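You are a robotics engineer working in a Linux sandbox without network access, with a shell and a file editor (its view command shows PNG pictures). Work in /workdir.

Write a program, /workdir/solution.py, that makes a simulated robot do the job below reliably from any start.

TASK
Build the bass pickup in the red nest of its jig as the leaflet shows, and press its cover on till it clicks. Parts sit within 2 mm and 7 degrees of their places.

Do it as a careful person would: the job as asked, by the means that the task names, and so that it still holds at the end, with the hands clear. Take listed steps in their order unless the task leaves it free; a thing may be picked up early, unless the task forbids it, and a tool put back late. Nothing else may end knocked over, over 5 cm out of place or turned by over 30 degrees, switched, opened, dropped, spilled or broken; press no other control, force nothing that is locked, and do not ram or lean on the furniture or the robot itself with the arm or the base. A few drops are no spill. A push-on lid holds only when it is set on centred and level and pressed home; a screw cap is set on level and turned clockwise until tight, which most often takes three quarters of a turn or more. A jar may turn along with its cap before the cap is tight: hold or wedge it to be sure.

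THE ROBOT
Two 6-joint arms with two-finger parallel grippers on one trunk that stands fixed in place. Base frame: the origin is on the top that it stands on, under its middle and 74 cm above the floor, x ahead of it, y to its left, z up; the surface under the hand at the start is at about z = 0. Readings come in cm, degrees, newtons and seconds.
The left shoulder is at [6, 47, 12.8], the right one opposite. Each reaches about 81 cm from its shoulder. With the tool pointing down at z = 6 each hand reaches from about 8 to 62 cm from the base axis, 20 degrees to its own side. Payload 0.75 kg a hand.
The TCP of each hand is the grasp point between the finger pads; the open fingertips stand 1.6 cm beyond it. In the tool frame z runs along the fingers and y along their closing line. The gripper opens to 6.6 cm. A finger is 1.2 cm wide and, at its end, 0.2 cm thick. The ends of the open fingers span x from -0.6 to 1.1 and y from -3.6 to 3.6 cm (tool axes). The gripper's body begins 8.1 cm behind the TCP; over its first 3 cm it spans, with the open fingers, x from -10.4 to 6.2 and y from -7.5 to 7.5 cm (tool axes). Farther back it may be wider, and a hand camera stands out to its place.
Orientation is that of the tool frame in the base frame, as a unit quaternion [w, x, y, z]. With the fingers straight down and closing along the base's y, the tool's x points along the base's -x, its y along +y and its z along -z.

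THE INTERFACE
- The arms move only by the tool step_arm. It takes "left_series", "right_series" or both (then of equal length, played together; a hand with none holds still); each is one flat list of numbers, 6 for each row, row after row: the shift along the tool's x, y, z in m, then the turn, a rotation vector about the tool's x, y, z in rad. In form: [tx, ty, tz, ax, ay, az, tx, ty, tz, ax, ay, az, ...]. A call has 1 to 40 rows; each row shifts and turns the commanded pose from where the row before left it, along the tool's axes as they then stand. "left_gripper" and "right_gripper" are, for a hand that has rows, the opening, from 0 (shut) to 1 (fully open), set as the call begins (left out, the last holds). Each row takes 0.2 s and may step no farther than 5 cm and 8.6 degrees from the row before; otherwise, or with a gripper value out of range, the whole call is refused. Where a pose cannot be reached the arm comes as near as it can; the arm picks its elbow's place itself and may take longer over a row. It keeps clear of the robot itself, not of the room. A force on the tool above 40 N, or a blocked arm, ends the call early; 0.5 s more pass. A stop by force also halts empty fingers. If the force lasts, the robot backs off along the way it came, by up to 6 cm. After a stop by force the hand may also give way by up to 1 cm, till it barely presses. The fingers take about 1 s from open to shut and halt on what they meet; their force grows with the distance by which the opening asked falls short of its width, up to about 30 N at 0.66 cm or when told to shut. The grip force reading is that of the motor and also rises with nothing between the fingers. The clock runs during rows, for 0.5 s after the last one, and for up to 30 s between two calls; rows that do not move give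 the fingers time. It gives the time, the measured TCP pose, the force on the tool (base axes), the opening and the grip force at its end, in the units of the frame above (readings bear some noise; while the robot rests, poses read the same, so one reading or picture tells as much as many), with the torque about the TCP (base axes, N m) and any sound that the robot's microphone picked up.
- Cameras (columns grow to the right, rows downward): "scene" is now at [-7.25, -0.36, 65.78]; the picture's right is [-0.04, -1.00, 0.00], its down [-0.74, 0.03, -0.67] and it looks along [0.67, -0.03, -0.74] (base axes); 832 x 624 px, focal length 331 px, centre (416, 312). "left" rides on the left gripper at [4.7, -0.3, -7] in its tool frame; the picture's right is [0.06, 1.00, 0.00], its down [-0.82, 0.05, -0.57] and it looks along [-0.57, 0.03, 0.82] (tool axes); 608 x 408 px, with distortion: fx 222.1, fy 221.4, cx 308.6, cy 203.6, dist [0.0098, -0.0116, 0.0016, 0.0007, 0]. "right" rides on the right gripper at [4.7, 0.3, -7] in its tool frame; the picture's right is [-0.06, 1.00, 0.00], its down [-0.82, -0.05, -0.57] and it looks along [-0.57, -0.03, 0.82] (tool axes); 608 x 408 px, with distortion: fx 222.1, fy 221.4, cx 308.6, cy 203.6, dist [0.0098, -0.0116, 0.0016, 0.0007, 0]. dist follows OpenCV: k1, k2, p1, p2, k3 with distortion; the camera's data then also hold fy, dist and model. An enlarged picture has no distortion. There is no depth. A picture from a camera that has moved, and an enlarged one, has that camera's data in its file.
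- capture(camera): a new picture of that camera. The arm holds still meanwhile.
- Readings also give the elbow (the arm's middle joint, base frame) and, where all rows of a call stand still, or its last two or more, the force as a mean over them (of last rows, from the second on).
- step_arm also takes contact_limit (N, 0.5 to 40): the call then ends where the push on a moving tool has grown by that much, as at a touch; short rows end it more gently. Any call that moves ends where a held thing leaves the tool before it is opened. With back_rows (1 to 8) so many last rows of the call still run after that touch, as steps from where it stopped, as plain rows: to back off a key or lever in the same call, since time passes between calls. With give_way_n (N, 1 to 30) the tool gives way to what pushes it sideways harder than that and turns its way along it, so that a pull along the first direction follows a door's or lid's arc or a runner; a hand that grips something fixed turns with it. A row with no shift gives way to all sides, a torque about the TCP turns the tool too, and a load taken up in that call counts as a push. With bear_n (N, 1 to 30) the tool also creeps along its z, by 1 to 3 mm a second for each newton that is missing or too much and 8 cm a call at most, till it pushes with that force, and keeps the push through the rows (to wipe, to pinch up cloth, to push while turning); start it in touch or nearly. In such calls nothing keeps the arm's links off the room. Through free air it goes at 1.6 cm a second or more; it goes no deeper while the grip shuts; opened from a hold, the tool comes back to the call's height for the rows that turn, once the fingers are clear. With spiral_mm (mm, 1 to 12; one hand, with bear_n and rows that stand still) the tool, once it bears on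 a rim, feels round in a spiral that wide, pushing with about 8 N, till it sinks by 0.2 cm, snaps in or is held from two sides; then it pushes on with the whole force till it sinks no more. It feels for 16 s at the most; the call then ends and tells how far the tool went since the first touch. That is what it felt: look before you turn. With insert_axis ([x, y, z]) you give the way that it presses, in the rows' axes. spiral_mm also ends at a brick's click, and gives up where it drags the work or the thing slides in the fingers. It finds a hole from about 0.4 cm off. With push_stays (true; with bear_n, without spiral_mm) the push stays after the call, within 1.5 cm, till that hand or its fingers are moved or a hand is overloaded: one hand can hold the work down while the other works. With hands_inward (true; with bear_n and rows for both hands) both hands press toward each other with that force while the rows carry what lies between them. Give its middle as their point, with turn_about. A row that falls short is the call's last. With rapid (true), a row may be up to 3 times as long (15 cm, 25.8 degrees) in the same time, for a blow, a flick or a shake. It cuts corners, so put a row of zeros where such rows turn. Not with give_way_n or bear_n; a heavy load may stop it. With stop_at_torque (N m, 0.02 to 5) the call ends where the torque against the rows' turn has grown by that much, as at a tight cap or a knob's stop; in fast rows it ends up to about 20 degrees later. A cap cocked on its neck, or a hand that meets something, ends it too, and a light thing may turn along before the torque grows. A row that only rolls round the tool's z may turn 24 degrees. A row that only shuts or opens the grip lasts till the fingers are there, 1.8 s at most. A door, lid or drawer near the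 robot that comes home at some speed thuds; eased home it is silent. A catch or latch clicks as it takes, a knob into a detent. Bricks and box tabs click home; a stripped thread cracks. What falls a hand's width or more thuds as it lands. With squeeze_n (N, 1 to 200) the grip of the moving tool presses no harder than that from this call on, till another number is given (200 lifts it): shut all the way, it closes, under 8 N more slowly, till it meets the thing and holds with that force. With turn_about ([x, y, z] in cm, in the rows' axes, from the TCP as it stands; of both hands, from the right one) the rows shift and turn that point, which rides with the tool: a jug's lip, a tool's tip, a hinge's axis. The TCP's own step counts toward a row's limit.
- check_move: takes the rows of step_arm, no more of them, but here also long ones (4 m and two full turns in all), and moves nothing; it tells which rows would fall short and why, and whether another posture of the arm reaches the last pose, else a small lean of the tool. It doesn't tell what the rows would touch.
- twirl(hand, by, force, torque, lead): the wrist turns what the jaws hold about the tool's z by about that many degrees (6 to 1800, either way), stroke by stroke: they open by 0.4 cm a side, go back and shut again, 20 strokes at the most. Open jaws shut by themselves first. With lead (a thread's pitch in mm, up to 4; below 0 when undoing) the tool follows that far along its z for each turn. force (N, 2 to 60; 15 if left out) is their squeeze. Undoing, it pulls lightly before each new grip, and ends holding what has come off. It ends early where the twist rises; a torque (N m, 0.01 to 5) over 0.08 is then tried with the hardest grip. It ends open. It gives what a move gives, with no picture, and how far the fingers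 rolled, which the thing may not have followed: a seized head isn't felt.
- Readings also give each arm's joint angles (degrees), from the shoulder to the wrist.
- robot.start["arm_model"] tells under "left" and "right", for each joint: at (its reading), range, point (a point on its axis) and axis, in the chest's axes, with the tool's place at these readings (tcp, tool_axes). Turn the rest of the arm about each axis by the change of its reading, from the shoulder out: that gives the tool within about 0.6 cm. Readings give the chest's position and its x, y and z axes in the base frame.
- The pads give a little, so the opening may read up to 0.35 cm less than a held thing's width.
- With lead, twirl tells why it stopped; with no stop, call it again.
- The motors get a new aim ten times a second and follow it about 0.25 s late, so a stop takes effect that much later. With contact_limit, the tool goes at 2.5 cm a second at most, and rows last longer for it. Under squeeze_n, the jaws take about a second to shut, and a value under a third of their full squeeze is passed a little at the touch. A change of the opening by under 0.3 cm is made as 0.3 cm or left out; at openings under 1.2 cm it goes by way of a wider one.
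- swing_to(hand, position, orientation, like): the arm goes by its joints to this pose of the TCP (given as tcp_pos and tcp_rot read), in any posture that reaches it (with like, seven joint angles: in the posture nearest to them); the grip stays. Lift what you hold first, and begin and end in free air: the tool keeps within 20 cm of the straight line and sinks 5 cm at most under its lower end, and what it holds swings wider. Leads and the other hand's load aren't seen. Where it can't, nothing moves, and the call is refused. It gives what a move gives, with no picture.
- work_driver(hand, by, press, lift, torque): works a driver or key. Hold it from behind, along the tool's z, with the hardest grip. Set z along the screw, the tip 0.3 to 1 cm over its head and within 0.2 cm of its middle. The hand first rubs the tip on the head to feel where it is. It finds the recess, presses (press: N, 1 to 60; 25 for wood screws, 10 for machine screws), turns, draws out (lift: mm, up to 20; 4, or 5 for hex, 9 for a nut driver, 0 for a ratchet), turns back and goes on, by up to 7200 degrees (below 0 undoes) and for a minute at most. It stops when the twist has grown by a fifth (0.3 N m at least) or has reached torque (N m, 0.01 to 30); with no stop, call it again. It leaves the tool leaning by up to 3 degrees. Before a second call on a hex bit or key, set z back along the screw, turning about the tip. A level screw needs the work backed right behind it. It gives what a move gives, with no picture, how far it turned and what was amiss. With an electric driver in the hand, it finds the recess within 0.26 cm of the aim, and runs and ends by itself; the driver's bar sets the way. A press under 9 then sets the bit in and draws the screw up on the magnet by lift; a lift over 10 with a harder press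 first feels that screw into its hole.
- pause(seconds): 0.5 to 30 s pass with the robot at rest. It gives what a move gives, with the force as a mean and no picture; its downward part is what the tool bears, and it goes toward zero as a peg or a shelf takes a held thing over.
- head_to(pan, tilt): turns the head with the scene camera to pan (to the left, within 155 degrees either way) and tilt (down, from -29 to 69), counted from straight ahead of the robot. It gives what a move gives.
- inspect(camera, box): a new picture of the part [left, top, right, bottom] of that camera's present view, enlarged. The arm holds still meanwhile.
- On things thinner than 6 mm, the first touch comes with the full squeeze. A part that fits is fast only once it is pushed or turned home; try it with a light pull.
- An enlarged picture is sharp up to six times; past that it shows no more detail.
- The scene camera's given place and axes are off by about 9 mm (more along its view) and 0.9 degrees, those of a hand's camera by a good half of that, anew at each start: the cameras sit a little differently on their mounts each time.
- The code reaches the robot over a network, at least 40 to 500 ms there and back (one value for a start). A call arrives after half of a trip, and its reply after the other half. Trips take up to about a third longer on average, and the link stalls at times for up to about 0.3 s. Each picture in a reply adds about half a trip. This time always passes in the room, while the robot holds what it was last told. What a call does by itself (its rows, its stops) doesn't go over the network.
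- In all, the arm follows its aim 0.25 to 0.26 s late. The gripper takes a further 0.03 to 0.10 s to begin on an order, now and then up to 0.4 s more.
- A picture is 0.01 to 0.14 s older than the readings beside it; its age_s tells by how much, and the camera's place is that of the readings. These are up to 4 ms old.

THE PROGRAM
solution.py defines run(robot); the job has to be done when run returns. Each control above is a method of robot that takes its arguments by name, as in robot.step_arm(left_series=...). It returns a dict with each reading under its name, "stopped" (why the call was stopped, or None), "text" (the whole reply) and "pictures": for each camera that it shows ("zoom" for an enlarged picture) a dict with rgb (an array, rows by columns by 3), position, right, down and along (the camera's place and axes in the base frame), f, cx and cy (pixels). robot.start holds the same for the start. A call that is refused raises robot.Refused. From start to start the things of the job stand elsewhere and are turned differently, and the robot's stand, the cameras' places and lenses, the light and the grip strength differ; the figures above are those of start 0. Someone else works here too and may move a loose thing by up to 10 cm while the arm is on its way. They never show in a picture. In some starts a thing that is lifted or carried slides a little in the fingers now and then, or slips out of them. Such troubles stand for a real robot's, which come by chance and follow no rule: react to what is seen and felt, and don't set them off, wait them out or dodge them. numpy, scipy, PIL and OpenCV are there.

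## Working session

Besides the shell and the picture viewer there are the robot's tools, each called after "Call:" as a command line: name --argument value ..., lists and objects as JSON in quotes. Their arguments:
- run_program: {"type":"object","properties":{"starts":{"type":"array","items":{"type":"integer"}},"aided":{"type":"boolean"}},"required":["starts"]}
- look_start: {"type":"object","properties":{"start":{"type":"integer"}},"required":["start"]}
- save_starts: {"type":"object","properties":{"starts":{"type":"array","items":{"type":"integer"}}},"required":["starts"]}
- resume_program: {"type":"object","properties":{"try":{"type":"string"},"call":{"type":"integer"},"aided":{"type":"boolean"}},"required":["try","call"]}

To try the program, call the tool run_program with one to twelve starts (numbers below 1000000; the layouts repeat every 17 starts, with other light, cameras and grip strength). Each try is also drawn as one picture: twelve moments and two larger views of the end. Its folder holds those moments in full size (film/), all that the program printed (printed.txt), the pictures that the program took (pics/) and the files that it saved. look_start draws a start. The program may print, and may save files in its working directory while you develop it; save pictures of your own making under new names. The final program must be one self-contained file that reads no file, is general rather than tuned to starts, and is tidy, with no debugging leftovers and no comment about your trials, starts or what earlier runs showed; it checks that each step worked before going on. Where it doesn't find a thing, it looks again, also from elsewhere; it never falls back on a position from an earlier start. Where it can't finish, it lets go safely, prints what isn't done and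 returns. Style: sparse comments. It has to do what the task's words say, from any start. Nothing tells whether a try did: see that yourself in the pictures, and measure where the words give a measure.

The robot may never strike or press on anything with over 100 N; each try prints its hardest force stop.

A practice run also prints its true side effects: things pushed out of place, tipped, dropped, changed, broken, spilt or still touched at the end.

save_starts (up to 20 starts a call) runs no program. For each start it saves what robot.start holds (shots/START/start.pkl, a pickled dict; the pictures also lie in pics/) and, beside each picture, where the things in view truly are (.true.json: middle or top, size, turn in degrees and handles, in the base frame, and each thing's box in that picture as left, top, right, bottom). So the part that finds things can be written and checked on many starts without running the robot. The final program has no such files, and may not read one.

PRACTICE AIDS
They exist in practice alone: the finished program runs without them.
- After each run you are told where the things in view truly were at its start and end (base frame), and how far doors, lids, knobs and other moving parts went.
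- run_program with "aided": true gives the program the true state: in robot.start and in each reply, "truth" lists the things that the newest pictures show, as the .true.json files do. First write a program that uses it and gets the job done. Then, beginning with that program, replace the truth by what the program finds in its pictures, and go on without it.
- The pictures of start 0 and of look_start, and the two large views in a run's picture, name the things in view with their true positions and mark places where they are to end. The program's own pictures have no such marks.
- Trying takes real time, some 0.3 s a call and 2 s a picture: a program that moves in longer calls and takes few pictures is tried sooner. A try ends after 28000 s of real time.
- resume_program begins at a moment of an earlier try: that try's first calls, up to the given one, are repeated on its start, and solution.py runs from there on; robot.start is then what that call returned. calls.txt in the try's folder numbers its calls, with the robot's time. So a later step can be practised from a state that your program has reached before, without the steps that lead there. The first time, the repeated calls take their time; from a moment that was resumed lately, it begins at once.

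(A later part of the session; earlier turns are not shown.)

```bash
cd /workdir; python3 -c "
import cv2,scipy,numpy,PIL; print(cv2.__version__,scipy.__version__,numpy.__version__,PIL.__version__)
import pkgutil; print([m.name for m in pkgutil.iter_modules() if 'site-packages' in str(getattr(m.module_finder,'path',''))])"; which gcc g++ cc
cat > solution.py <<'EOF'
import numpy as np, pickle
from scipy.spatial.transform import Rotation as Rot
def pose(r,h):
    q=r[h+'_tcp_rot']; T=np.eye(4); T[:3,:3]=Rot.from_quat([q[1],q[2],q[3],q[0]]).as_matrix(); T[:3,3]=r[h+'_tcp_pos']; return T
def down(yaw,p):
    T=np.eye(4); T[:3,:3]=Rot.from_euler('z',yaw,degrees=True).as_matrix()@np.diag([-1,1,-1.]); T[:3,3]=p; return T
def rows(A,B,n):
    out=[];rv=Rot.from_matrix(A[:3,:3].T@B[:3,:3]).as_rotvec()/n; d=(B[:3,3]-A[:3,3])/n; R=A[:3,:3]
    for i in range(n):
        out+=list(R.T@d/100)+list(rv); R=R@Rot.from_rotvec(rv).as_matrix()
    return [float(x) for x in out]
def run(robot):
    s=robot.start; log=[]
    h='left'; cmd=pose(s,h)
    robot.step_arm(right_series=[0,-0.04,-0.01,0,0,0]*6)
    def go(path,tag,**k):
        nonlocal cmd
        ser=[]
        for T,n in path: ser+=rows(cmd,T,n); cmd=T
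        r=robot.step_arm(left_series=ser,**k)
        M=pose(r,h); e=Rot.from_matrix(M[:3,:3]@cmd[:3,:3].T).as_rotvec(degrees=True)
        print(tag,'t',r['time'],'cmd',cmd[:3,3].round(2),'err',(M[:3,3]-cmd[:3,3]).round(2),e.round(1),r[h+'_joint angles'],r[h+'_ft_force'],r['stopped'])
        log.append((tag,cmd.copy(),{k:v for k,v in r.items() if k!='pictures'}))
        return r
    P=np.array([34,14,9.])
    go([(down(-90,P),14)],'go')
    for i in range(3): go([(down(-90,P),2)],'still')
    for ax in range(3):
        for k in [1,2,3,4,5,6,7,8,7,6,5,4,3,2,1,0,-1,-2,-3,-4,-3,-2,-1,0]:
            d=np.zeros(3); d[ax]=k*0.15
            go([(down(-90,P+d),1)],f'ax{ax}')
    pickle.dump(log,open('log.pkl','wb'))
EOF
```

```text
4.12.0 1.16.1 2.3.5 12.3.0
['OpenGL', 'PIL', 'absl', 'etils', 'fsspec', 'glfw', 'importlib_resources', 'mujoco', 'numpy', 'scipy', 'typing_extensions', 'zipp']which: no gcc in (/usr/local/sbin:/usr/local/bin:/usr/sbin:/usr/bin:/sbin:/bin)
which: no g++ in (/usr/local/sbin:/usr/local/bin:/usr/sbin:/usr/bin:/sbin:/bin)
which: no cc in (/usr/local/sbin:/usr/local/bin:/usr/sbin:/usr/bin:/sbin:/bin)
```

Call:
run_program --starts '[0]'

```text
start 0: the program ran to its end; ended at 83 s after 77 calls; force stops 0; side effects: none; picture: runs/003_start0/film.png
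truly, at the start (base frame, cm): pickup base plate middle [20.1, 5.5, 1.0], turned -66.0 degrees; bar magnet middle [35.1, -3.9, 0.5], turned -31.0 degrees; maple spacer middle [45.7, 18.6, 0.5], turned 144.0 degrees; wound coil middle [18.3, 22.3, 0.6], turned -168.0 degrees; maple spacer middle [16.4, -20.3, 0.5], turned 75.0 degrees; wound coil middle [34.4, 35.3, 0.6], turned -112.0 degrees; pole piece middle [47.1, 5.1, 1.1], turned -54.0 degrees; pole piece middle [20.9, -21.3, 1.1], turned 67.0 degrees; pole piece middle [38.4, -10.5, 1.1], turned -39.0 degrees; pole piece middle [29.1, -15.8, 1.1], turned -160.0 degrees; pole piece middle [35.7, 25.6, 1.1], turned -94.0 degrees; pole piece middle [62.0, -4.6, 1.1], turned 9.0 degrees; pole piece middle [44.7, 12.5, 1.1], turned -43.0 degrees; pole piece middle [19.8, 14.4, 1.1], turned 159.0 degrees; pickup cover middle [45.4, -4.9, 1.2], turned -103.0 degrees; leaflet middle [61.7, 21.7, 13.3], turned -92.0 degrees
truly, at the end (base frame, cm): pickup base plate middle [20.1, 5.5, 1.0], turned -66.0 degrees; bar magnet middle [35.1, -3.9, 0.5], turned -31.0 degrees; maple spacer middle [45.7, 18.6, 0.5], turned 144.0 degrees; wound coil middle [18.3, 22.3, 0.6], turned -168.0 degrees; maple spacer middle [16.4, -20.3, 0.5], turned 75.0 degrees; wound coil middle [34.4, 35.3, 0.6], turned -112.0 degrees; pole piece middle [47.1, 5.1, 1.1], turned -54.0 degrees; pole piece middle [20.9, -21.3, 1.1], turned 67.0 degrees; pole piece middle [38.4, -10.5, 1.1], turned -39.0 degrees; pole piece middle [29.1, -15.8, 1.1], turned -160.0 degrees; pole piece middle [35.7, 25.6, 1.1], turned -94.0 degrees; pole piece middle [44.7, 12.5, 1.1], turned -43.0 degrees; pole piece middle [19.8, 14.4, 1.1], turned 159.0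 degrees; pickup cover middle [45.4, -4.9, 1.2], turned -103.0 degrees; leaflet middle [61.7, 21.7, 13.3], turned -92.0 degrees; flat brace middle [27.9, -31.0, 1.1], turned 0.0 degrees
3] None
ax2 t 65.7 cmd [34.   14.   10.05] err [-0.1   0.1  -0.85] [1.1 0.4 0.2] [49.8, 18.8, 0.0, 91.0, -0.4, 71.4, -40.0] [-1.4, -0.1, -3.5] None
ax2 t 66.8 cmd [34.  14.  10.2] err [-0.08  0.1  -0.91] [1.1 0.4 0.2] [49.8, 18.7, 0.0, 90.8, -0.4, 71.5, -40.0] [-2.0, 2.0, -3.5] None
ax2 t 67.8 cmd [34.   14.   10.05] err [-0.07  0.08 -0.72] [1.1 0.4 0.2] [49.8, 18.7, 0.0, 90.8, -0.4, 71.6, -40.0] [-1.5, 0.6, -2.1] None
ax2 t 68.8 cmd [34.  14.   9.9] err [-0.03  0.03 -0.54] [1.  0.3 0.2] [49.8, 18.7, 0.0, 90.7, -0.4, 71.5, -40.0] [1.0, -2.5, -0.1] None
ax2 t 69.8 cmd [34.   14.    9.75] err [-0.01  0.02 -0.38] [1.  0.3 0.2] [49.8, 18.7, 0.0, 90.7, -0.4, 71.5, -40.0] [1.1, -1.5, -0.1] None
ax2 t 70.8 cmd [34.  14.   9.6] err [ 0.05 -0.03 -0.21] [0.6 0.1 0.2] [49.8, 18.7, 0.0, 90.7, -0.4, 71.2, -40.0] [1.9, -2.3, 0.2] None
ax2 t 71.8 cmd [34.   14.    9.45] err [ 0.08 -0.07 -0.07] [0.5 0.  0.2] [49.8, 18.7, 0.0, 90.7, -0.4, 71.0, -40.0] [1.5, -1.9, 1.1] None
ax2 t 72.8 cmd [34.  14.   9.3] err [ 0.13 -0.1  -0.02] [ 0.4 -0.1  0.2] [49.8, 18.7, 0.0, 90.9, -0.4, 70.7, -40.0] [1.6, -3.3, 1.2] None
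ax2 t 73.9 cmd [34.   14.    9.15] err [ 0.14 -0.11  0.08] [ 0.3 -0.2  0.1] [49.8, 18.7, 0.0, 91.0, -0.4, 70.4, -40.0] [2.2, -3.6, 2.6] None
ax2 t 74.9 cmd [34. 14.  9.] err [ 0.11 -0.1   0.1 ] [ 0.3 -0.2  0.1] [49.8, 18.7, 0.0, 91.3, -0.4, 70.1, -40.0] [3.2, -3.1, 1.3] None
ax2 t 75.9 cmd [34.   14.    8.85] err [ 0.15 -0.14  0.21] [ 0.1 -0.4  0.2] [49.8, 18.7, 0.0, 91.4, -0.4, 69.8, -40.0] [2.0, -2.3, 2.5] None
ax2 t 76.9 cmd [34.  14.   8.7] err [ 0.15 -0.1   0.27] [ 0.1 -0.4  0.2] [49.8, 18.7, 0.0, 91.6, -0.4, 69.6, -40.0] [1.8, -1.8, 2.2] None
ax2 t 78.0 cmd [34.   14.    8.55] err [ 0.14 -0.12  0.36] [-0.1 -0.4  0.2] [49.8, 18.7, 0.0, 91.7, -0.4, 69.4, -40.0] [1.9, -1.6, 2.6] None
ax2 t 79.0 cmd [34.  14.   8.4] err [ 0.16 -0.12  0.41] [-0.2 -0.5  0.2] [49.8, 18.7, 0.0, 91.9, -0.4, 69.1, -40.0] [0.8, -1.6, 3.4] None
ax2 t 80.0 cmd [34.   14.    8.55] err [ 0.15 -0.11  0.24] [ 0.  -0.5  0.2] [49.8, 18.7, 0.0, 91.9, -0.4, 69.1, -40.0] [1.0, -0.6, 1.0] None
ax2 t 81.0 cmd [34.  14.   8.7] err [ 0.15 -0.1   0.08] [-0.1 -0.4  0.2] [49.8, 18.7, 0.0, 91.9, -0.4, 69.1, -40.0] [-0.8, 0.9, -0.9] None
ax2 t 82.0 cmd [34.   14.    8.85] err [ 0.12 -0.07 -0.08] [ 0.1 -0.4  0.2] [49.8, 18.7, 0.0, 91.9, -0.4, 69.3, -40.0] [-0.2, 1.4, 0.5] None
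ax2 t 83.1 cmd [34. 14.  9.] err [ 0.06  0.01 -0.22] [ 0.3 -0.2  0.2] [49.8, 18.7, 0.0, 91.9, -0.4, 69.5, -40.0] [-1.3, 1.4, -1.1] None
```

```bash
cd /workdir; head -56 runs/003_start0/printed.txt | cut -c1-170 | sed 's/ \+/ /g; s/None//'
```

```text
go t 5.6 cmd [34. 14. 9.] err [0.13 0.04 0.61] [-0.3 -0.6 0.4] [49.7, 17.8, 0.0, 91.6, -0.3, 70.0, -39.9] [0.6, 0.5, 2.4] 
still t 6.8 cmd [34. 14. 9.] err [0.12 0.01 0.47] [-0.2 -0.6 0.2] [49.7, 18.0, 0.0, 91.7, -0.3, 69.9, -40.1] [-0.4, 2.5, 3.0] 
still t 8.0 cmd [34. 14. 9.] err [0.12 0.01 0.44] [-0.2 -0.6 0.2] [49.7, 18.0, 0.0, 91.7, -0.3, 69.9, -40.1] [-0.9, 1.5, 1.9] 
still t 9.3 cmd [34. 14. 9.] err [0.12 0.01 0.42] [-0.2 -0.6 0.2] [49.7, 18.0, 0.0, 91.7, -0.3, 69.8, -40.1] [-0.4, 0.6, 1.2] 
ax0 t 10.3 cmd [34.15 14. 9. ] err [-0.02 0.03 0.33] [-0.2 -0.5 0.2] [49.7, 18.1, 0.0, 91.7, -0.3, 69.8, -40.1] [-1.6, 1.7, 1.5] 
ax0 t 11.3 cmd [34.3 14. 9. ] err [-0.1 0.01 0.22] [-0.1 -0.4 -0. ] [49.6, 18.3, 0.0, 91.6, -0.3, 69.8, -40.3] [-5.0, 4.9, -0.9] 
ax0 t 12.3 cmd [34.45 14. 9. ] err [-0.17 0.06 0.22] [ 0. -0.3 0.2] [49.5, 18.4, 0.0, 91.5, -0.3, 69.8, -40.4] [-4.5, 5.1, -0.7] 
ax0 t 13.4 cmd [34.6 14. 9. ] err [-0.12 0.01 0.17] [-0.2 -0.5 0.2] [49.3, 18.7, 0.0, 91.1, -0.3, 69.8, -40.5] [-6.1, 6.6, -0.8] 
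ax0 t 14.5 cmd [34.75 14. 9. ] err [-0.15 0.03 0.22] [-0.2 -0.5 -0. ] [49.2, 18.7, 0.0, 91.0, -0.3, 69.9, -40.7] [-5.0, 5.1, -1.1] 
ax0 t 15.5 cmd [34.9 14. 9. ] err [-0.11 -0.04 0.19] [-0.2 -0.5 -0. ] [49.1, 19.1, 0.0, 90.5, -0.3, 70.1, -40.8] [-5.9, 5.7, -1.9] 
ax0 t 16.5 cmd [35.05 14. 9. ] err [-0.13 0. 0.24] [-0.2 -0.5 -0. ] [48.9, 19.1, 0.0, 90.3, -0.3, 70.2, -41.0] [-4.9, 5.9, -1.7] 
ax0 t 17.5 cmd [35.2 14. 9. ] err [-0.17 0.04 0.23] [ 0. -0.3 -0. ] [48.8, 19.3, 0.0, 90.1, -0.3, 70.4, -41.1] [-4.5, 5.9, -1.7] 
ax0 t 18.6 cmd [35.05 14. 9. ] err [ 0.03 -0.01 0.27] [ 0. -0.3 -0. ] [48.8, 19.4, 0.0, 89.8, -0.3, 70.5, -41.1] [-3.3, 3.8, -0.1] 
ax0 t 19.6 cmd [34.9 14. 9. ] err [ 0.16 -0.05 0.27] [ 0. -0.3 -0. ] [48.8, 19.4, 0.0, 89.8, -0.3, 70.5, -41.1] [0.9, 0.0, 1.5] 
ax0 t 20.6 cmd [34.75 14. 9. ] err [ 0.19 -0.11 0.21] [ 0. -0.3 -0.2] [49.0, 19.4, 0.0, 89.9, -0.3, 70.5, -41.0] [1.3, -1.4, 2.0] 
ax0 t 21.6 cmd [34.6 14. 9. ] err [ 0.21 -0.03 0.09] [ 0.2 -0.2 -0.1] [49.0, 19.4, 0.0, 90.2, -0.3, 70.5, -41.0] [2.9, -2.4, 1.4] 
ax0 t 22.6 cmd [34.45 14. 9. ] err [ 0.17 -0.05 -0.01] [ 0.3 -0.2 -0.1] [49.2, 19.4, 0.0, 90.4, -0.3, 70.5, -40.8] [2.4, -4.0, 1.9] 
ax0 t 23.6 cmd [34.3 14. 9. ] err [ 0.16 -0.06 -0.17] [ 0.5 0. -0. ] [49.4, 19.4, 0.0, 90.7, -0.4, 70.3, -40.5] [3.8, -3.8, 1.2] 
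ax0 t 24.6 cmd [34.15 14. 9. ] err [ 0.15 0.07 -0.36] [ 0.8 0.2 -0. ] [49.5, 19.4, 0.0, 91.1, -0.4, 70.3, -40.5] [4.6, -4.0, 0.8] 
ax0 t 25.7 cmd [34. 14. 9.] err [ 0.18 0.05 -0.41] [ 0.8 0.3 -0. ] [49.6, 19.4, 0.0, 91.3, -0.4, 70.2, -40.3] [5.5, -4.7, 0.0] 
ax0 t 26.7 cmd [33.85 14. 9. ] err [ 0.19 0.04 -0.5 ] [ 0.9 0.2 -0. ] [49.8, 19.4, 0.0, 91.5, -0.4, 70.1, -40.1] [4.0, -5.3, 0.8] 
ax0 t 27.7 cmd [33.7 14. 9. ] err [ 0.14 0.12 -0.71] [ 1.1 0.5 -0. ] [49.9, 19.3, 0.0, 92.0, -0.4, 69.9, -40.0] [5.7, -6.4, 0.3] 
ax0 t 28.7 cmd [33.55 14. 9. ] err [ 0.1 0.09 -0.86] [ 1.2 0.6 -0. ] [50.1, 19.3, 0.0, 92.2, -0.4, 69.8, -39.8] [6.2, -6.5, -0.8] 
ax0 t 29.7 cmd [33.4 14. 9. ] err [ 0.15 0.07 -0.89] [ 1.2 0.6 -0. ] [50.2, 19.3, 0.0, 92.4, -0.4, 69.7, -39.7] [6.2, -6.1, 0.0] 
ax0 t 30.8 cmd [33.55 14. 9. ] err [-0.01 0.07 -0.88] [ 1.2 0.6 -0. ] [50.3, 19.2, 0.0, 92.4, -0.4, 69.7, -39.7] [4.0, -4.1, -1.1] 
ax0 t 31.8 cmd [33.7 14. 9. ] err [-0.16 0.07 -0.86] [ 1.2 0.6 -0. ] [50.3, 19.2, 0.0, 92.4, -0.4, 69.7, -39.7] [0.1, -0.8, -1.3] 
ax0 t 32.8 cmd [33.85 14. 9. ] err [-0.2 0.14 -0.81] [1.1 0.5 0.2] [50.1, 19.2, 0.0, 92.4, -0.4, 69.7, -39.8] [-0.5, 0.9, -2.6] 
ax0 t 33.9 cmd [34. 14. 9.] err [-0.21 0.11 -0.74] [1.1 0.4 0.2] [49.9, 19.2, 0.0, 92.2, -0.4, 69.7, -39.9] [-1.9, 1.7, -2.3] 
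ax1 t 34.9 cmd [34. 14.15 9. ] err [-0.12 -0.02 -0.66] [0.9 0.2 0.2] [49.8, 19.2, 0.0, 92.1, -0.4, 69.7, -40.0] [-0.2, 0.7, -2.2] 
ax1 t 35.9 cmd [34. 14.3 9. ] err [-0.02 -0.11 -0.66] [0.9 0.2 0.2] [49.7, 19.2, 0.0, 92.1, -0.4, 69.7, -40.1] [1.7, -3.8, 0.0] 
ax1 t 36.9 cmd [34. 14.45 9. ] err [ 0.02 -0.16 -0.68] [0.9 0.4 0.2] [49.6, 19.1, 0.0, 92.2, -0.4, 69.7, -40.3] [5.7, -6.6, 0.0] 
ax1 t 37.9 cmd [34. 14.6 9. ] err [-0.05 -0.16 -0.81] [1.1 0.5 0.2] [49.5, 19.1, 0.0, 92.5, -0.4, 69.6, -40.3] [5.0, -6.4, 0.1] 
ax1 t 38.9 cmd [34. 14.75 9. ] err [-0.07 -0.09 -0.83] [ 1.2 0.6 -0. ] [49.3, 18.8, 0.0, 92.9, -0.4, 69.5, -40.5] [5.4, -6.5, -0.6] 
ax1 t 40.0 cmd [34. 14.9 9. ] err [-0.06 -0.12 -0.85] [ 1.2 0.6 -0. ] [49.2, 18.7, 0.0, 93.2, -0.4, 69.4, -40.7] [5.6, -6.4, 0.0] 
ax1 t 41.0 cmd [34. 15.05 9. ] err [-0.03 -0.11 -0.89] [ 1.2 0.6 -0. ] [49.1, 18.6, 0.0, 93.4, -0.4, 69.3, -40.8] [5.0, -8.2, -1.1] 
ax1 t 42.0 cmd [34. 15.2 9. ] err [-0.07 -0.11 -0.86] [ 1.2 0.6 -0. ] [48.9, 18.3, 0.0, 93.9, -0.4, 69.2, -41.0] [4.4, -7.4, -1.4] 
ax1 t 43.0 cmd [34. 15.05 9. ] err [-0.04 0.08 -0.82] [ 1.1 0.6 -0. ] [48.9, 18.2, 0.0, 93.9, -0.4, 69.2, -41.0] [1.7, -3.1, -2.2] 
ax1 t 44.0 cmd [34. 14.9 9. ] err [-0.02 0.23 -0.8 ] [ 1.1 0.5 -0. ] [48.9, 18.2, 0.0, 93.9, -0.4, 69.2, -41.0] [-0.3, 0.7, -2.2] 
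ax1 t 45.0 cmd [34. 14.75 9. ] err [-0.01 0.29 -0.72] [ 1.1 0.4 -0. ] [48.9, 18.2, 0.0, 93.7, -0.4, 69.2, -41.0] [-0.9, 0.8, -3.0] 
ax1 t 46.0 cmd [34. 14.6 9. ] err [ 0.02 0.19 -0.5 ] [ 0.6 0.2 -0.2] [49.1, 18.2, 0.0, 93.3, -0.4, 69.2, -40.8] [-2.2, 3.3, -3.4] 
ax1 t 47.1 cmd [34. 14.45 9. ] err [ 0.02 0.19 -0.39] [ 0.6 0.1 -0.2] [49.3, 18.2, 0.0, 93.1, -0.4, 69.3, -40.7] [-2.3, 3.8, -1.6] 
ax1 t 48.1 cmd [34. 14.3 9. ] err [ 0.02 0.17 -0.19] [ 0.4 -0.1 -0. ] [49.4, 18.2, 0.0, 92.7, -0.4, 69.4, -40.5] [-3.1, 4.6, -2.1] 
ax1 t 49.1 cmd [34. 14.15 9. ] err [ 0.06 0.14 -0.04] [ 0.2 -0.2 -0. ] [49.5, 18.2, 0.0, 92.4, -0.4, 69.5, -40.4] [-3.9, 4.8, -1.9] 
ax1 t 50.1 cmd [34. 14. 9.] err [0.1 0.2 0.05] [ 0.1 -0.2 -0. ] [49.6, 18.2, 0.0, 92.2, -0.4, 69.5, -40.4] [-4.2, 5.0, -1.9] 
ax1 t 51.1 cmd [34. 13.85 9. ] err [0.09 0.11 0.2 ] [-0.2 -0.5 -0. ] [49.8, 18.3, 0.0, 91.7, -0.4, 69.7, -40.1] [-5.1, 5.7, -2.1] 
ax1 t 52.2 cmd [34. 13.7 9. ] err [0.08 0.21 0.24] [-0.2 -0.5 -0. ] [49.9, 18.3, 0.0, 91.6, -0.4, 69.8, -40.0] [-5.3, 6.1, -0.7] 
ax1 t 53.2 cmd [34. 13.55 9. ] err [0.04 0.14 0.21] [-0.2 -0.5 -0. ] [50.1, 18.5, 0.0, 91.3, -0.4, 69.8, -39.9] [-4.1, 5.6, -1.7] 
ax1 t 54.3 cmd [34. 13.4 9. ] err [0.04 0.23 0.26] [-0.2 -0.5 -0. ] [50.2, 18.6, 0.0, 91.1, -0.4, 70.0, -39.8] [-4.2, 6.5, -1.2] 
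ax1 t 55.3 cmd [34. 13.55 9. ] err [ 0.1 -0.01 0.21] [-0.2 -0.5 -0. ] [50.2, 18.8, 0.0, 90.8, -0.4, 70.0, -39.8] [-2.1, 3.1, 0.9] 
ax1 t 56.3 cmd [34. 13.7 9. ] err [ 0.1 -0.16 0.2 ] [-0.2 -0.5 -0. ] [50.2, 18.8, 0.0, 90.8, -0.4, 70.0, -39.8] [0.6, -1.1, 2.3] 
ax1 t 57.3 cmd [34. 13.85 9. ] err [ 0.08 -0.24 0.15] [ 0. -0.3 0.2] [50.1, 18.8, 0.0, 90.9, -0.4, 70.0, -39.8] [1.9, -3.3, 1.6] 
ax1 t 58.3 cmd [34. 14. 9.] err [ 0.09 -0.16 -0.02] [ 0.2 -0.2 0.2] [49.9, 18.8, 0.0, 91.3, -0.4, 70.0, -39.9] [1.1, -2.2, 1.1] 
ax2 t 59.4 cmd [34. 14. 9.15] err [ 0.09 -0.13 -0.19] [ 0.2 -0.2 0.2] [49.9, 18.8, 0.0, 91.3, -0.4, 70.0, -39.9] [2.7, -3.9, 0.7] 
ax2 t 60.4 cmd [34. 14. 9.3] err [ 0.08 -0.11 -0.35] [ 0.2 -0.2 0.2] [49.9, 18.8, 0.0, 91.4, -0.4, 70.0, -39.9] [1.9, -2.7, -0.6] 
ax2 t 61.4 cmd [34. 14. 9.45] err [ 0.01 -0.05 -0.48] [0.5 0. 0.1] [49.9, 18.8, 0.0, 91.4, -0.4, 70.3, -39.9] [-1.5, 0.7, -2.7] 
ax2 t 62.4 cmd [34. 14. 9.6] err [-0.06 0.04 -0.63] [0.8 0.2 0.1] [49.9, 18.8, 0.0, 91.3, -0.4, 70.6, -39.9] [-1.3, 1.4, -2.8] 
```

```bash
cd /workdir; cat > kin.py <<'EOF'
import numpy as np, pickle
from scipy.spatial.transform import Rotation as Rot
IDX=[0,1,3,4,5,6]
def pose(r,h):
    q=r[h+'_tcp_rot']; T=np.eye(4); T[:3,:3]=Rot.from_quat([q[1],q[2],q[3],q[0]]).as_matrix(); T[:3,3]=r[h+'_tcp_pos']; return T
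class Kin:
    def __init__(s,start,h):
        m=start['arm_model'][h]
        s.q0=np.radians(np.array(m['at'])[IDX]); s.p=np.array(m['point'])[IDX]+[0,0,12.8]
        s.a=np.array(m['axis'])[IDX]; s.a/=np.linalg.norm(s.a,axis=1)[:,None]
        s.T0=np.eye(4); s.T0[:3,:3]=Rot.from_matrix(np.array(m['tool_axes']).T).as_matrix(); s.T0[:3,3]=np.array(m['tcp'])+[0,0,12.8]
    def fk(s,q,jac=False):
        T=np.eye(4); A=[];P=[]
        for i in range(6):
            A.append(T[:3,:3]@s.a[i]); P.append(T[:3,:3]@s.p[i]+T[:3,3])
            E=np.eye(4); E[:3,:3]=Rot.from_rotvec(s.a[i]*(q[i]-s.q0[i])).as_matrix(); E[:3,3]=s.p[i]-E[:3,:3]@s.p[i]; T=T@E
        T=T@s.T0
        if not jac: return T
        A=np.array(A);P=np.array(P)
        return T,np.vstack([np.cross(A,T[:3,3]-P).T,A.T]),P
    def ik(s,T,q):
        q=q.copy()
        for i in range(20):
            F,J,_=s.fk(q,True); e=np.r_[T[:3,3]-F[:3,3],Rot.from_matrix(T[:3,:3]@F[:3,:3].T).as_rotvec()]
            q+=np.linalg.solve(J,e)
        return q
EOF
python3 - <<'EOF'
from kin import *
np.set_printoptions(precision=2,suppress=True,linewidth=200)
st=pickle.load(open('shots/0/start.pkl','rb')); K=Kin(st,'left')
print(K.fk(np.zeros(6)).round(3)); print(K.fk(np.zeros(6),True)[2]); print(K.fk(np.zeros(6),True)[1][3:].T.round(4))
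K2=Kin(st,'right');print(K2.fk(np.zeros(6)).round(3)); print(K2.fk(np.zeros(6),True)[2]); print(K2.fk(np.zeros(6),True)[1][3:].T.round(4))
log=pickle.load(open('runs/003_start0/log.pkl','rb'))
for tag,cmd,r in log[::1]:
    q=np.radians(np.array(r['left_joint angles'])[IDX]); M=pose(r,'left')
    qc=K.ik(cmd,q); qm=K.ik(M,q)
    print(tag,np.degrees(qc),np.degrees(qm-qc),np.degrees(q-qm)[:3],r['left_elbow'])
EOF
```

```text
[[ 1.    0.   -0.   11.95]
 [-0.    1.    0.   47.01]
 [ 0.   -0.    1.   92.79]
 [ 0.    0.    0.    1.  ]]
[[ 6.   47.    8.  ]
 [ 6.   47.   12.8 ]
 [11.95 47.01 42.8 ]
 [11.96 47.   62.8 ]
 [11.95 47.   72.81]
 [11.95 47.01 83.29]]
[[ 0.  0. -1.]
 [-0.  1.  0.]
 [-0.  1.  0.]
 [-0. -0. -1.]
 [-0.  1. -0.]
 [-0. -0. -1.]]
[[  1.    -0.    -0.    11.94]
 [  0.     1.    -0.   -47.  ]
 [  0.    -0.     1.    92.77]
 [  0.     0.     0.     1.  ]]
[[  6.   -47.     8.  ]
 [  6.   -47.    12.8 ]
 [ 11.95 -47.    42.81]
 [ 11.95 -47.    62.81]
 [ 11.96 -47.    72.8 ]
 [ 11.95 -47.    83.27]]
[[ 0.  0.  1.]
 [-0.  1.  0.]
 [-0.  1. -0.]
 [-0.  0.  1.]
 [ 0.  1.  0.]
 [ 0.  0.  1.]]
go [ 49.71  18.45  91.83  -0.03  69.75 -40.33] [-0.03 -0.71 -0.15 -0.3   0.19  0.47] [ 0.03  0.06 -0.08] [15.6, 35.69, 39.5]
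still [ 49.71  18.45  91.83  -0.03  69.75 -40.33] [-0.   -0.52 -0.15 -0.29  0.12  0.26] [-0.    0.07  0.02] [15.63, 35.61, 39.5]
still [ 49.71  18.45  91.83  -0.03  69.75 -40.33] [-0.   -0.5  -0.12 -0.29  0.07  0.26] [-0.    0.05 -0.01] [15.7, 35.59, 39.52]
still [ 49.71  18.45  91.83  -0.03  69.75 -40.33] [-0.   -0.49 -0.1  -0.29  0.04  0.26] [-0.    0.04 -0.03] [15.7, 35.59, 39.52]
ax0 [ 49.55  18.62  91.56  -0.03  69.84 -40.48] [ 0.12 -0.55  0.18 -0.28 -0.06  0.38] [ 0.03  0.03 -0.04] [15.7, 35.59, 39.52]
ax0 [ 49.4   18.8   91.3   -0.03  69.94 -40.63] [ 0.21 -0.47  0.28 -0.27 -0.13  0.3 ] [-0.01 -0.02  0.02] [15.82, 35.49, 39.39]
ax0 [ 49.25  18.97  91.03  -0.03  70.03 -40.78] [ 0.23 -0.55  0.41 -0.26 -0.06  0.48] [ 0.01 -0.02  0.07] [15.82, 35.49, 39.39]
ax0 [ 49.11  19.15  90.75  -0.03  70.13 -40.93] [ 0.23 -0.54  0.49 -0.28 -0.39  0.49] [-0.04  0.09 -0.14] [15.89, 35.39, 39.3]
ax0 [ 48.96  19.32  90.48  -0.03  70.23 -41.08] [ 0.24 -0.63  0.53 -0.28 -0.34  0.34] [ 0.    0.01 -0.01] [16.0, 35.39, 39.3]
ax0 [ 48.81  19.5   90.21  -0.03  70.32 -41.23] [ 0.26 -0.47  0.35 -0.28 -0.32  0.36] [ 0.03  0.07 -0.06] [16.09, 35.3, 39.2]
ax0 [ 48.66  19.68  89.93  -0.03  70.42 -41.37] [ 0.25 -0.58  0.42 -0.28 -0.28  0.34] [-0.01  0.01 -0.05] [16.2, 35.39, 39.19]
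ax0 [ 48.52  19.86  89.65  -0.03  70.52 -41.52] [ 0.24 -0.54  0.37 -0.26 -0.05  0.33] [ 0.04 -0.02  0.08] [16.22, 35.3, 39.2]
ax0 [ 48.66  19.68  89.93  -0.03  70.42 -41.37] [ 0.09 -0.26 -0.15 -0.26  0.19  0.18] [ 0.05 -0.02  0.02] [16.31, 35.29, 39.09]
ax0 [ 48.81  19.5   90.21  -0.03  70.32 -41.23] [-0.   -0.05 -0.47 -0.26  0.31  0.08] [-0.01 -0.05  0.07] [16.31, 35.29, 39.09]
ax0 [ 48.96  19.32  90.48  -0.03  70.23 -41.08] [ 0.02  0.11 -0.59 -0.26  0.27 -0.06] [ 0.02 -0.03  0.01] [16.19, 35.19, 39.1]
ax0 [ 49.11  19.15  90.75  -0.03  70.13 -40.93] [-0.03  0.24 -0.56 -0.36  0.34  0.02] [-0.08  0.01  0.01] [16.19, 35.19, 39.1]
ax0 [ 49.25  18.97  91.03  -0.03  70.03 -40.78] [ 0.03  0.36 -0.54 -0.35  0.32  0.07] [-0.08  0.07 -0.09] [16.19, 35.19, 39.1]
ax0 [ 49.4   18.8   91.3   -0.03  69.94 -40.63] [ 0.04  0.61 -0.6  -0.34  0.36  0.15] [-0.04 -0.01  0.  ] [16.1, 35.2, 39.1]
ax0 [ 49.55  18.62  91.56  -0.03  69.84 -40.48] [-0.03  0.77 -0.45 -0.43  0.4   0.12] [-0.03  0.01 -0.01] [16.1, 35.2, 39.1]
ax0 [ 49.71  18.45  91.83  -0.03  69.75 -40.33] [-0.1   0.93 -0.59 -0.3   0.49  0.01] [-0.01  0.02  0.06] [16.11, 35.1, 39.11]
ax0 [ 49.86  18.28  92.09  -0.03  69.66 -40.18] [-0.05  1.02 -0.55 -0.41  0.37  0.1 ] [-0.01  0.1  -0.05] [16.11, 35.1, 39.11]
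ax0 [ 50.01  18.11  92.36  -0.03  69.57 -40.03] [-0.08  1.21 -0.41 -0.38  0.38  0.06] [-0.03 -0.02  0.05] [15.98, 35.09, 39.1]
ax0 [ 50.16  17.94  92.62  -0.03  69.48 -39.87] [-0.02  1.38 -0.36 -0.37  0.28  0.11] [-0.04 -0.02 -0.06] [15.98, 35.09, 39.1]
ax0 [ 50.32  17.77  92.88  -0.03  69.39 -39.72] [-0.06  1.49 -0.46 -0.36  0.27  0.08] [-0.06  0.05 -0.02] [15.91, 35.11, 39.19]
ax0 [ 50.16  17.94  92.62  -0.03  69.48 -39.87] [ 0.11  1.3  -0.19 -0.36  0.19  0.24] [ 0.03 -0.03 -0.03] [15.91, 35.11, 39.19]
ax0 [ 50.01  18.11  92.36  -0.03  69.57 -40.03] [ 0.26  1.11  0.05 -0.36  0.13  0.39] [ 0.03 -0.02 -0.01] [15.91, 35.11, 39.19]
ax0 [ 49.86  18.28  92.09  -0.03  69.66 -40.18] [ 0.25  0.87  0.33 -0.38 -0.01  0.54] [-0.01  0.06 -0.03] [15.91, 35.11, 39.19]
ax0 [ 49.71  18.45  91.83  -0.03  69.75 -40.33] [ 0.29  0.77  0.33 -0.39 -0.03  0.59] [-0.09 -0.02  0.04] [16.01, 35.19, 39.2]
ax1 [ 49.58  18.25  92.14  -0.03  69.64 -40.46] [ 0.32  0.85  0.04 -0.41 -0.05  0.63] [-0.09  0.1  -0.08] [16.01, 35.19, 39.2]
ax1 [ 49.45  18.04  92.45  -0.03  69.53 -40.59] [ 0.3   1.09 -0.33 -0.42  0.08  0.61] [-0.04  0.07 -0.03] [16.01, 35.19, 39.2]
ax1 [ 49.32  17.84  92.76  -0.03  69.43 -40.72] [ 0.24  1.28 -0.58 -0.29  0.24  0.51] [ 0.04 -0.02  0.02] [16.01, 35.19, 39.2]
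ax1 [ 49.19  17.64  93.07  -0.03  69.32 -40.85] [ 0.36  1.44 -0.55 -0.39  0.29  0.66] [-0.05  0.02 -0.02] [15.99, 35.31, 39.2]
ax1 [ 49.06  17.44  93.38  -0.03  69.22 -40.98] [ 0.32  1.41 -0.45 -0.38  0.33  0.46] [-0.07 -0.05 -0.03] [16.0, 35.42, 39.29]
ax1 [ 48.92  17.24  93.68  -0.03  69.11 -41.11] [ 0.34  1.47 -0.5  -0.39  0.32  0.48] [-0.06 -0.01  0.02] [16.0, 35.42, 39.29]
ax1 [ 48.79  17.04  93.98  -0.03  69.01 -41.25] [ 0.3   1.52 -0.49 -0.39  0.26  0.44] [ 0.01  0.04 -0.09] [15.99, 35.51, 39.31]
ax1 [ 48.66  16.84  94.28  -0.03  68.9  -41.38] [ 0.34  1.46 -0.45 -0.39  0.28  0.49] [-0.1   0.    0.06] [15.91, 35.6, 39.4]
ax1 [ 48.79  17.04  93.98  -0.03  69.01 -41.25] [ 0.09  1.13 -0.04 -0.28  0.07  0.2 ] [ 0.02  0.02 -0.04] [15.92, 35.71, 39.4]
ax1 [ 48.92  17.24  93.68  -0.03  69.11 -41.11] [-0.01  0.95  0.2  -0.41  0.03  0.14] [-0.02  0.01  0.02] [15.92, 35.71, 39.4]
ax1 [ 49.06  17.44  93.38  -0.03  69.22 -40.98] [-0.06  0.75  0.33 -0.41 -0.02  0.09] [-0.09  0.01 -0.01] [15.92, 35.71, 39.4]
ax1 [ 49.19  17.64  93.07  -0.03  69.32 -40.85] [-0.05  0.48  0.3  -0.32 -0.18 -0.09] [-0.04  0.08 -0.06] [15.79, 35.61, 39.49]
ax1 [ 49.32  17.84  92.76  -0.03  69.43 -40.72] [-0.04  0.33  0.29 -0.33 -0.14 -0.09] [0.02 0.03 0.04] [15.79, 35.61, 39.49]
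ax1 [ 49.45  18.04  92.45  -0.03  69.53 -40.59] [-0.02  0.08  0.27 -0.35 -0.09  0.11] [-0.03  0.08 -0.02] [15.79, 35.61, 39.49]
ax1 [ 49.58  18.25  92.14  -0.03  69.64 -40.46] [-0.08 -0.08  0.21 -0.24 -0.11  0.01] [-0.    0.04  0.05] [15.68, 35.62, 39.5]
ax1 [ 49.71  18.45  91.83  -0.03  69.75 -40.33] [-0.16 -0.25  0.28 -0.25 -0.13 -0.07] [ 0.06 -0.    0.09] [15.7, 35.6, 39.4]
ax1 [ 49.83  18.65  91.52  -0.03  69.86 -40.2 ] [-0.06 -0.45  0.28 -0.28 -0.27  0.04] [ 0.03  0.09 -0.1 ] [15.7, 35.49, 39.41]
ax1 [ 49.96  18.86  91.2   -0.03  69.97 -40.08] [-0.14 -0.62  0.47 -0.28 -0.29 -0.04] [ 0.08  0.06 -0.07] [15.7, 35.49, 39.41]
ax1 [ 50.09  19.06  90.88  -0.03  70.08 -39.95] [-0.04 -0.55  0.43 -0.29 -0.31  0.06] [ 0.05 -0.01 -0.01] [15.8, 35.4, 39.41]
ax1 [ 50.21  19.27  90.56  -0.03  70.2  -39.82] [-0.11 -0.71  0.57 -0.29 -0.3  -0.01] [ 0.1   0.04 -0.03] [15.7, 35.29, 39.3]
ax1 [ 50.09  19.06  90.88  -0.03  70.08 -39.95] [ 0.03 -0.28  0.01 -0.29 -0.16  0.13] [ 0.08  0.01 -0.09] [15.81, 35.19, 39.3]
ax1 [ 49.96  18.86  91.2   -0.03  69.97 -40.08] [ 0.16 -0.07 -0.3  -0.29 -0.07  0.26] [ 0.08  0.01 -0.1 ] [15.81, 35.19, 39.3]
ax1 [ 49.83  18.65  91.52  -0.03  69.86 -40.2 ] [ 0.24  0.19 -0.6  -0.26  0.2   0.49] [ 0.03 -0.05 -0.01] [15.81, 35.19, 39.3]
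ax1 [ 49.71  18.45  91.83  -0.03  69.75 -40.33] [ 0.2   0.35 -0.5  -0.36  0.18  0.49] [-0.01 -0.   -0.03] [15.91, 35.3, 39.3]
ax2 [ 49.71  18.35  91.68  -0.03  70.   -40.33] [ 0.18  0.42 -0.26 -0.36 -0.13  0.47] [ 0.02  0.02 -0.11] [15.91, 35.3, 39.3]
ax2 [ 49.71  18.26  91.52  -0.03  70.26 -40.33] [ 0.17  0.49 -0.04 -0.36 -0.42  0.46] [ 0.02  0.06 -0.08] [15.91, 35.3, 39.3]
ax2 [ 49.71  18.16  91.36  -0.03  70.51 -40.33] [ 0.18  0.62  0.02 -0.33 -0.27  0.37] [0.02 0.02 0.02] [15.91, 35.3, 39.3]
ax2 [ 49.71  18.06  91.2   -0.03  70.76 -40.33] [ 0.21  0.73  0.16 -0.42 -0.16  0.43] [-0.02  0.   -0.06] [15.91, 35.3, 39.3]
ax2 [ 49.71  17.97  91.04  -0.03  71.02 -40.33] [ 0.2   0.79  0.31 -0.41 -0.27  0.42] [-0.01  0.04 -0.06] [15.91, 35.3, 39.3]
ax2 [ 49.71  17.88  90.88  -0.03  71.27 -40.33] [ 0.19  0.83  0.29 -0.41 -0.28  0.41] [ 0.    0.09 -0.07] [15.91, 35.3, 39.3]
ax2 [ 49.71  17.79  90.72  -0.03  71.53 -40.33] [ 0.19  0.95  0.27 -0.39 -0.15  0.47] [-0.09  0.06  0.01] [15.91, 35.3, 39.3]
ax2 [ 49.71  17.7   90.55  -0.03  71.78 -40.33] [ 0.17  1.    0.31 -0.39 -0.25  0.45] [-0.07 -0.   -0.06] [15.91, 35.3, 39.3]
ax2 [ 49.71  17.79  90.72  -0.03  71.53 -40.33] [ 0.17  0.93  0.04 -0.39  0.1   0.46] [-0.08 -0.01  0.04] [15.8, 35.3, 39.29]
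ax2 [ 49.71  17.88  90.88  -0.03  71.27 -40.33] [ 0.18  0.86 -0.22 -0.4   0.31  0.47] [-0.08 -0.04  0.04] [15.8, 35.3, 39.29]
ax2 [ 49.71  17.97  91.04  -0.03  71.02 -40.33] [ 0.17  0.8  -0.45 -0.4   0.6   0.46] [-0.07 -0.07  0.11] [15.8, 35.3, 39.29]
ax2 [ 49.71  18.06  91.2   -0.03  70.76 -40.33] [ 0.12  0.54 -0.4  -0.32  0.35  0.38] [-0.02  0.1  -0.11] [15.8, 35.3, 39.29]
ax2 [ 49.71  18.16  91.36  -0.03  70.51 -40.33] [ 0.12  0.47 -0.57 -0.33  0.48  0.39] [-0.03  0.07 -0.09] [15.8, 35.42, 39.28]
ax2 [ 49.71  18.26  91.52  -0.03  70.26 -40.33] [ 0.1   0.46 -0.67 -0.34  0.46  0.38] [-0.01 -0.02  0.05] [15.8, 35.42, 39.28]
ax2 [ 49.71  18.35  91.68  -0.03  70.   -40.33] [ 0.11  0.35 -0.7  -0.35  0.49  0.31] [-0.01 -0.    0.02] [15.8, 35.42, 39.28]
ax2 [ 49.71  18.45  91.83  -0.03  69.75 -40.33] [ 0.13  0.29 -0.64 -0.35  0.5   0.33] [-0.03 -0.04  0.11] [15.8, 35.42, 39.28]
ax2 [ 49.71  18.55  91.98  -0.03  69.5  -40.33] [ 0.13  0.1  -0.58 -0.39  0.28  0.43] [-0.04  0.05 -0.  ] [15.8, 35.42, 39.28]
ax2 [ 49.71  18.65  92.13  -0.03  69.25 -40.33] [ 0.1   0.01 -0.56 -0.39  0.35  0.4 ] [-0.01  0.04  0.02] [15.8, 35.42, 39.28]
ax2 [ 49.71  18.75  92.28  -0.03  69.   -40.33] [ 0.08 -0.12 -0.55 -0.28  0.35  0.34] [ 0.01  0.07 -0.03] [15.8, 35.42, 39.28]
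ax2 [ 49.71  18.85  92.43  -0.03  68.74 -40.33] [ 0.06 -0.2  -0.52 -0.29  0.29  0.33] [ 0.03  0.05 -0.01] [15.8, 35.42, 39.28]
ax2 [ 49.71  18.75  92.28  -0.03  69.   -40.33] [ 0.11 -0.03 -0.44 -0.4   0.16  0.42] [-0.02 -0.02  0.05] [15.8, 35.31, 39.32]
ax2 [ 49.71  18.65  92.13  -0.03  69.25 -40.33] [ 0.05  0.05 -0.25 -0.28 -0.13  0.31] [ 0.04 -0.    0.01] [15.9, 35.3, 39.31]
ax2 [ 49.71  18.55  91.98  -0.03  69.5  -40.33] [ 0.11  0.16 -0.09 -0.39 -0.27  0.4 ] [-0.01 -0.01  0.  ] [15.9, 35.3, 39.31]
ax2 [ 49.71  18.45  91.83  -0.03  69.75 -40.33] [ 0.08  0.29  0.   -0.35 -0.15  0.37] [ 0.01 -0.04  0.07] [15.9, 35.3, 39.31]
```

```bash
cd /workdir; df -h . /tmp | cat; cat runs/002_start0/pics/008_zoom.json; echo; mkdir -p src; cat > src/dev.py <<'EOF'
import pickle as _pickle, cv2 as _cv2
class Logged:
    """Development wrapper: records every call and picture."""
    def __init__(s, robot):
        s._r = robot; s.start = robot.start; s.Refused = robot.Refused; s.log = []; s.n = 0; s.tag = ''
        s._f = open('log.pkl', 'wb'); s._put('start', {}, robot.start)
    def _put(s, name, k, r):
        q = {a: b for a, b in r.items() if a != 'pictures'}; q['pictures'] = {}
        for c, p in r.get('pictures', {}).items():
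            q['pictures'][c] = {a: b for a, b in p.items() if a != 'rgb'}
            q['pictures'][c]['file'] = f'p{s.n:04d}_{c}.jpg'
            _cv2.imwrite(f'p{s.n:04d}_{c}.jpg', p['rgb'][:, :, ::-1], [1, 97, _cv2.IMWRITE_JPEG_SAMPLING_FACTOR, _cv2.IMWRITE_JPEG_SAMPLING_FACTOR_444])
            p['n'] = s.n
        _pickle.dump((s.n, name, k, q, s.tag), s._f); s._f.flush(); s.n += 1
    def note(s, name, data):
        _pickle.dump((s.n, 'note', name, data, s.tag), s._f); s._f.flush()
    def __getattr__(s, name):
        def call(**k):
            r = getattr(s._r, name)(**k); s._put(name, k, r); return r
        return call
EOF
cat > src/exp_base.py <<'EOF'
import numpy as np
from scipy.spatial.transform import Rotation as Rot
def pose(r,h):
    q=r[h+'_tcp_rot']; T=np.eye(4); T[:3,:3]=Rot.from_quat([q[1],q[2],q[3],q[0]]).as_matrix(); T[:3,3]=r[h+'_tcp_pos']; return T
def down(yaw,p,tilt=0):
    T=np.eye(4); T[:3,:3]=Rot.from_euler('z',yaw,degrees=True).as_matrix()@np.diag([-1,1,-1.])@Rot.from_euler('y',tilt,degrees=True).as_matrix(); T[:3,3]=p; return T
def rows(A,B,n):
    out=[];rv=Rot.from_matrix(A[:3,:3].T@B[:3,:3]).as_rotvec()/n; d=(B[:3,3]-A[:3,3])/n; R=A[:3,:3]
    for i in range(n):
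        out+=list(R.T@d/100)+list(rv); R=R@Rot.from_rotvec(rv).as_matrix()
    return [float(x) for x in out]
class A0:
    def __init__(s,robot,h): s.r=robot; s.h=h; s.cmd=pose(robot.start,h)
    def go(s,*Ts,grip=None,still=1,**k):
        ser=[]
        for T in Ts:
            n=int(max(np.linalg.norm(T[:3,3]-s.cmd[:3,3])/3.5,Rot.from_matrix(s.cmd[:3,:3].T@T[:3,:3]).magnitude()/0.14))+1
            ser+=rows(s.cmd,T,n); s.cmd=T
        ser+=[0.]*6*still
        if grip is not None: k[s.h+'_gripper']=grip
        while len(ser)>240:
            s.r.step_arm(**{s.h+'_series':ser[:240]},**k); ser=ser[240:]
        return s.r.step_arm(**{s.h+'_series':ser},**k)
def proj(p,X):
    X=np.atleast_2d(X)-p['position']; z=X@p['along']
    return np.c_[p['cx']+p['f']*(X@p['right'])/z,p['cy']+p['f']*(X@p['down'])/z]
EOF
cat > src/e1.py <<'EOF'
def run(robot):
    robot=Logged(robot); L=A0(robot,'left'); R=A0(robot,'right')
    L.go(down(0,[28,50,24])); R.go(down(0,[22,-50,24]))
    robot.head_to(pan=0,tilt=60)
    p=robot.capture(camera='scene')['pictures']['scene']
    f=p['f']
    w=832/1400*f; h=624/1400*f
    for j in (-0.2,0.17):
        for i in (-0.52,-0.05,0.42):
            robot.inspect(camera='scene',box=[int(416+i*f-w/2),int(312+j*f-h/2),int(416+i*f+w/2),int(312+j*f+h/2)])
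EOF
cat src/dev.py src/exp_base.py src/e1.py > solution.py
```

```text
Filesystem      Size  Used Avail Use% Mounted on
/dev/vda        252G  1.5G   80G   2% /
/dev/vda        252G  1.5G   80G   2% /
{"position": [-7.25, -0.36, 65.78], "right": [-0.0417, -0.9991, 0.0], "down": [-0.7391, 0.0309, -0.6729], "along": [0.6723, -0.0281, -0.7397], "f": 2502.1, "cx": 915.2, "cy": -126.7, "age_s": 0.046}
```

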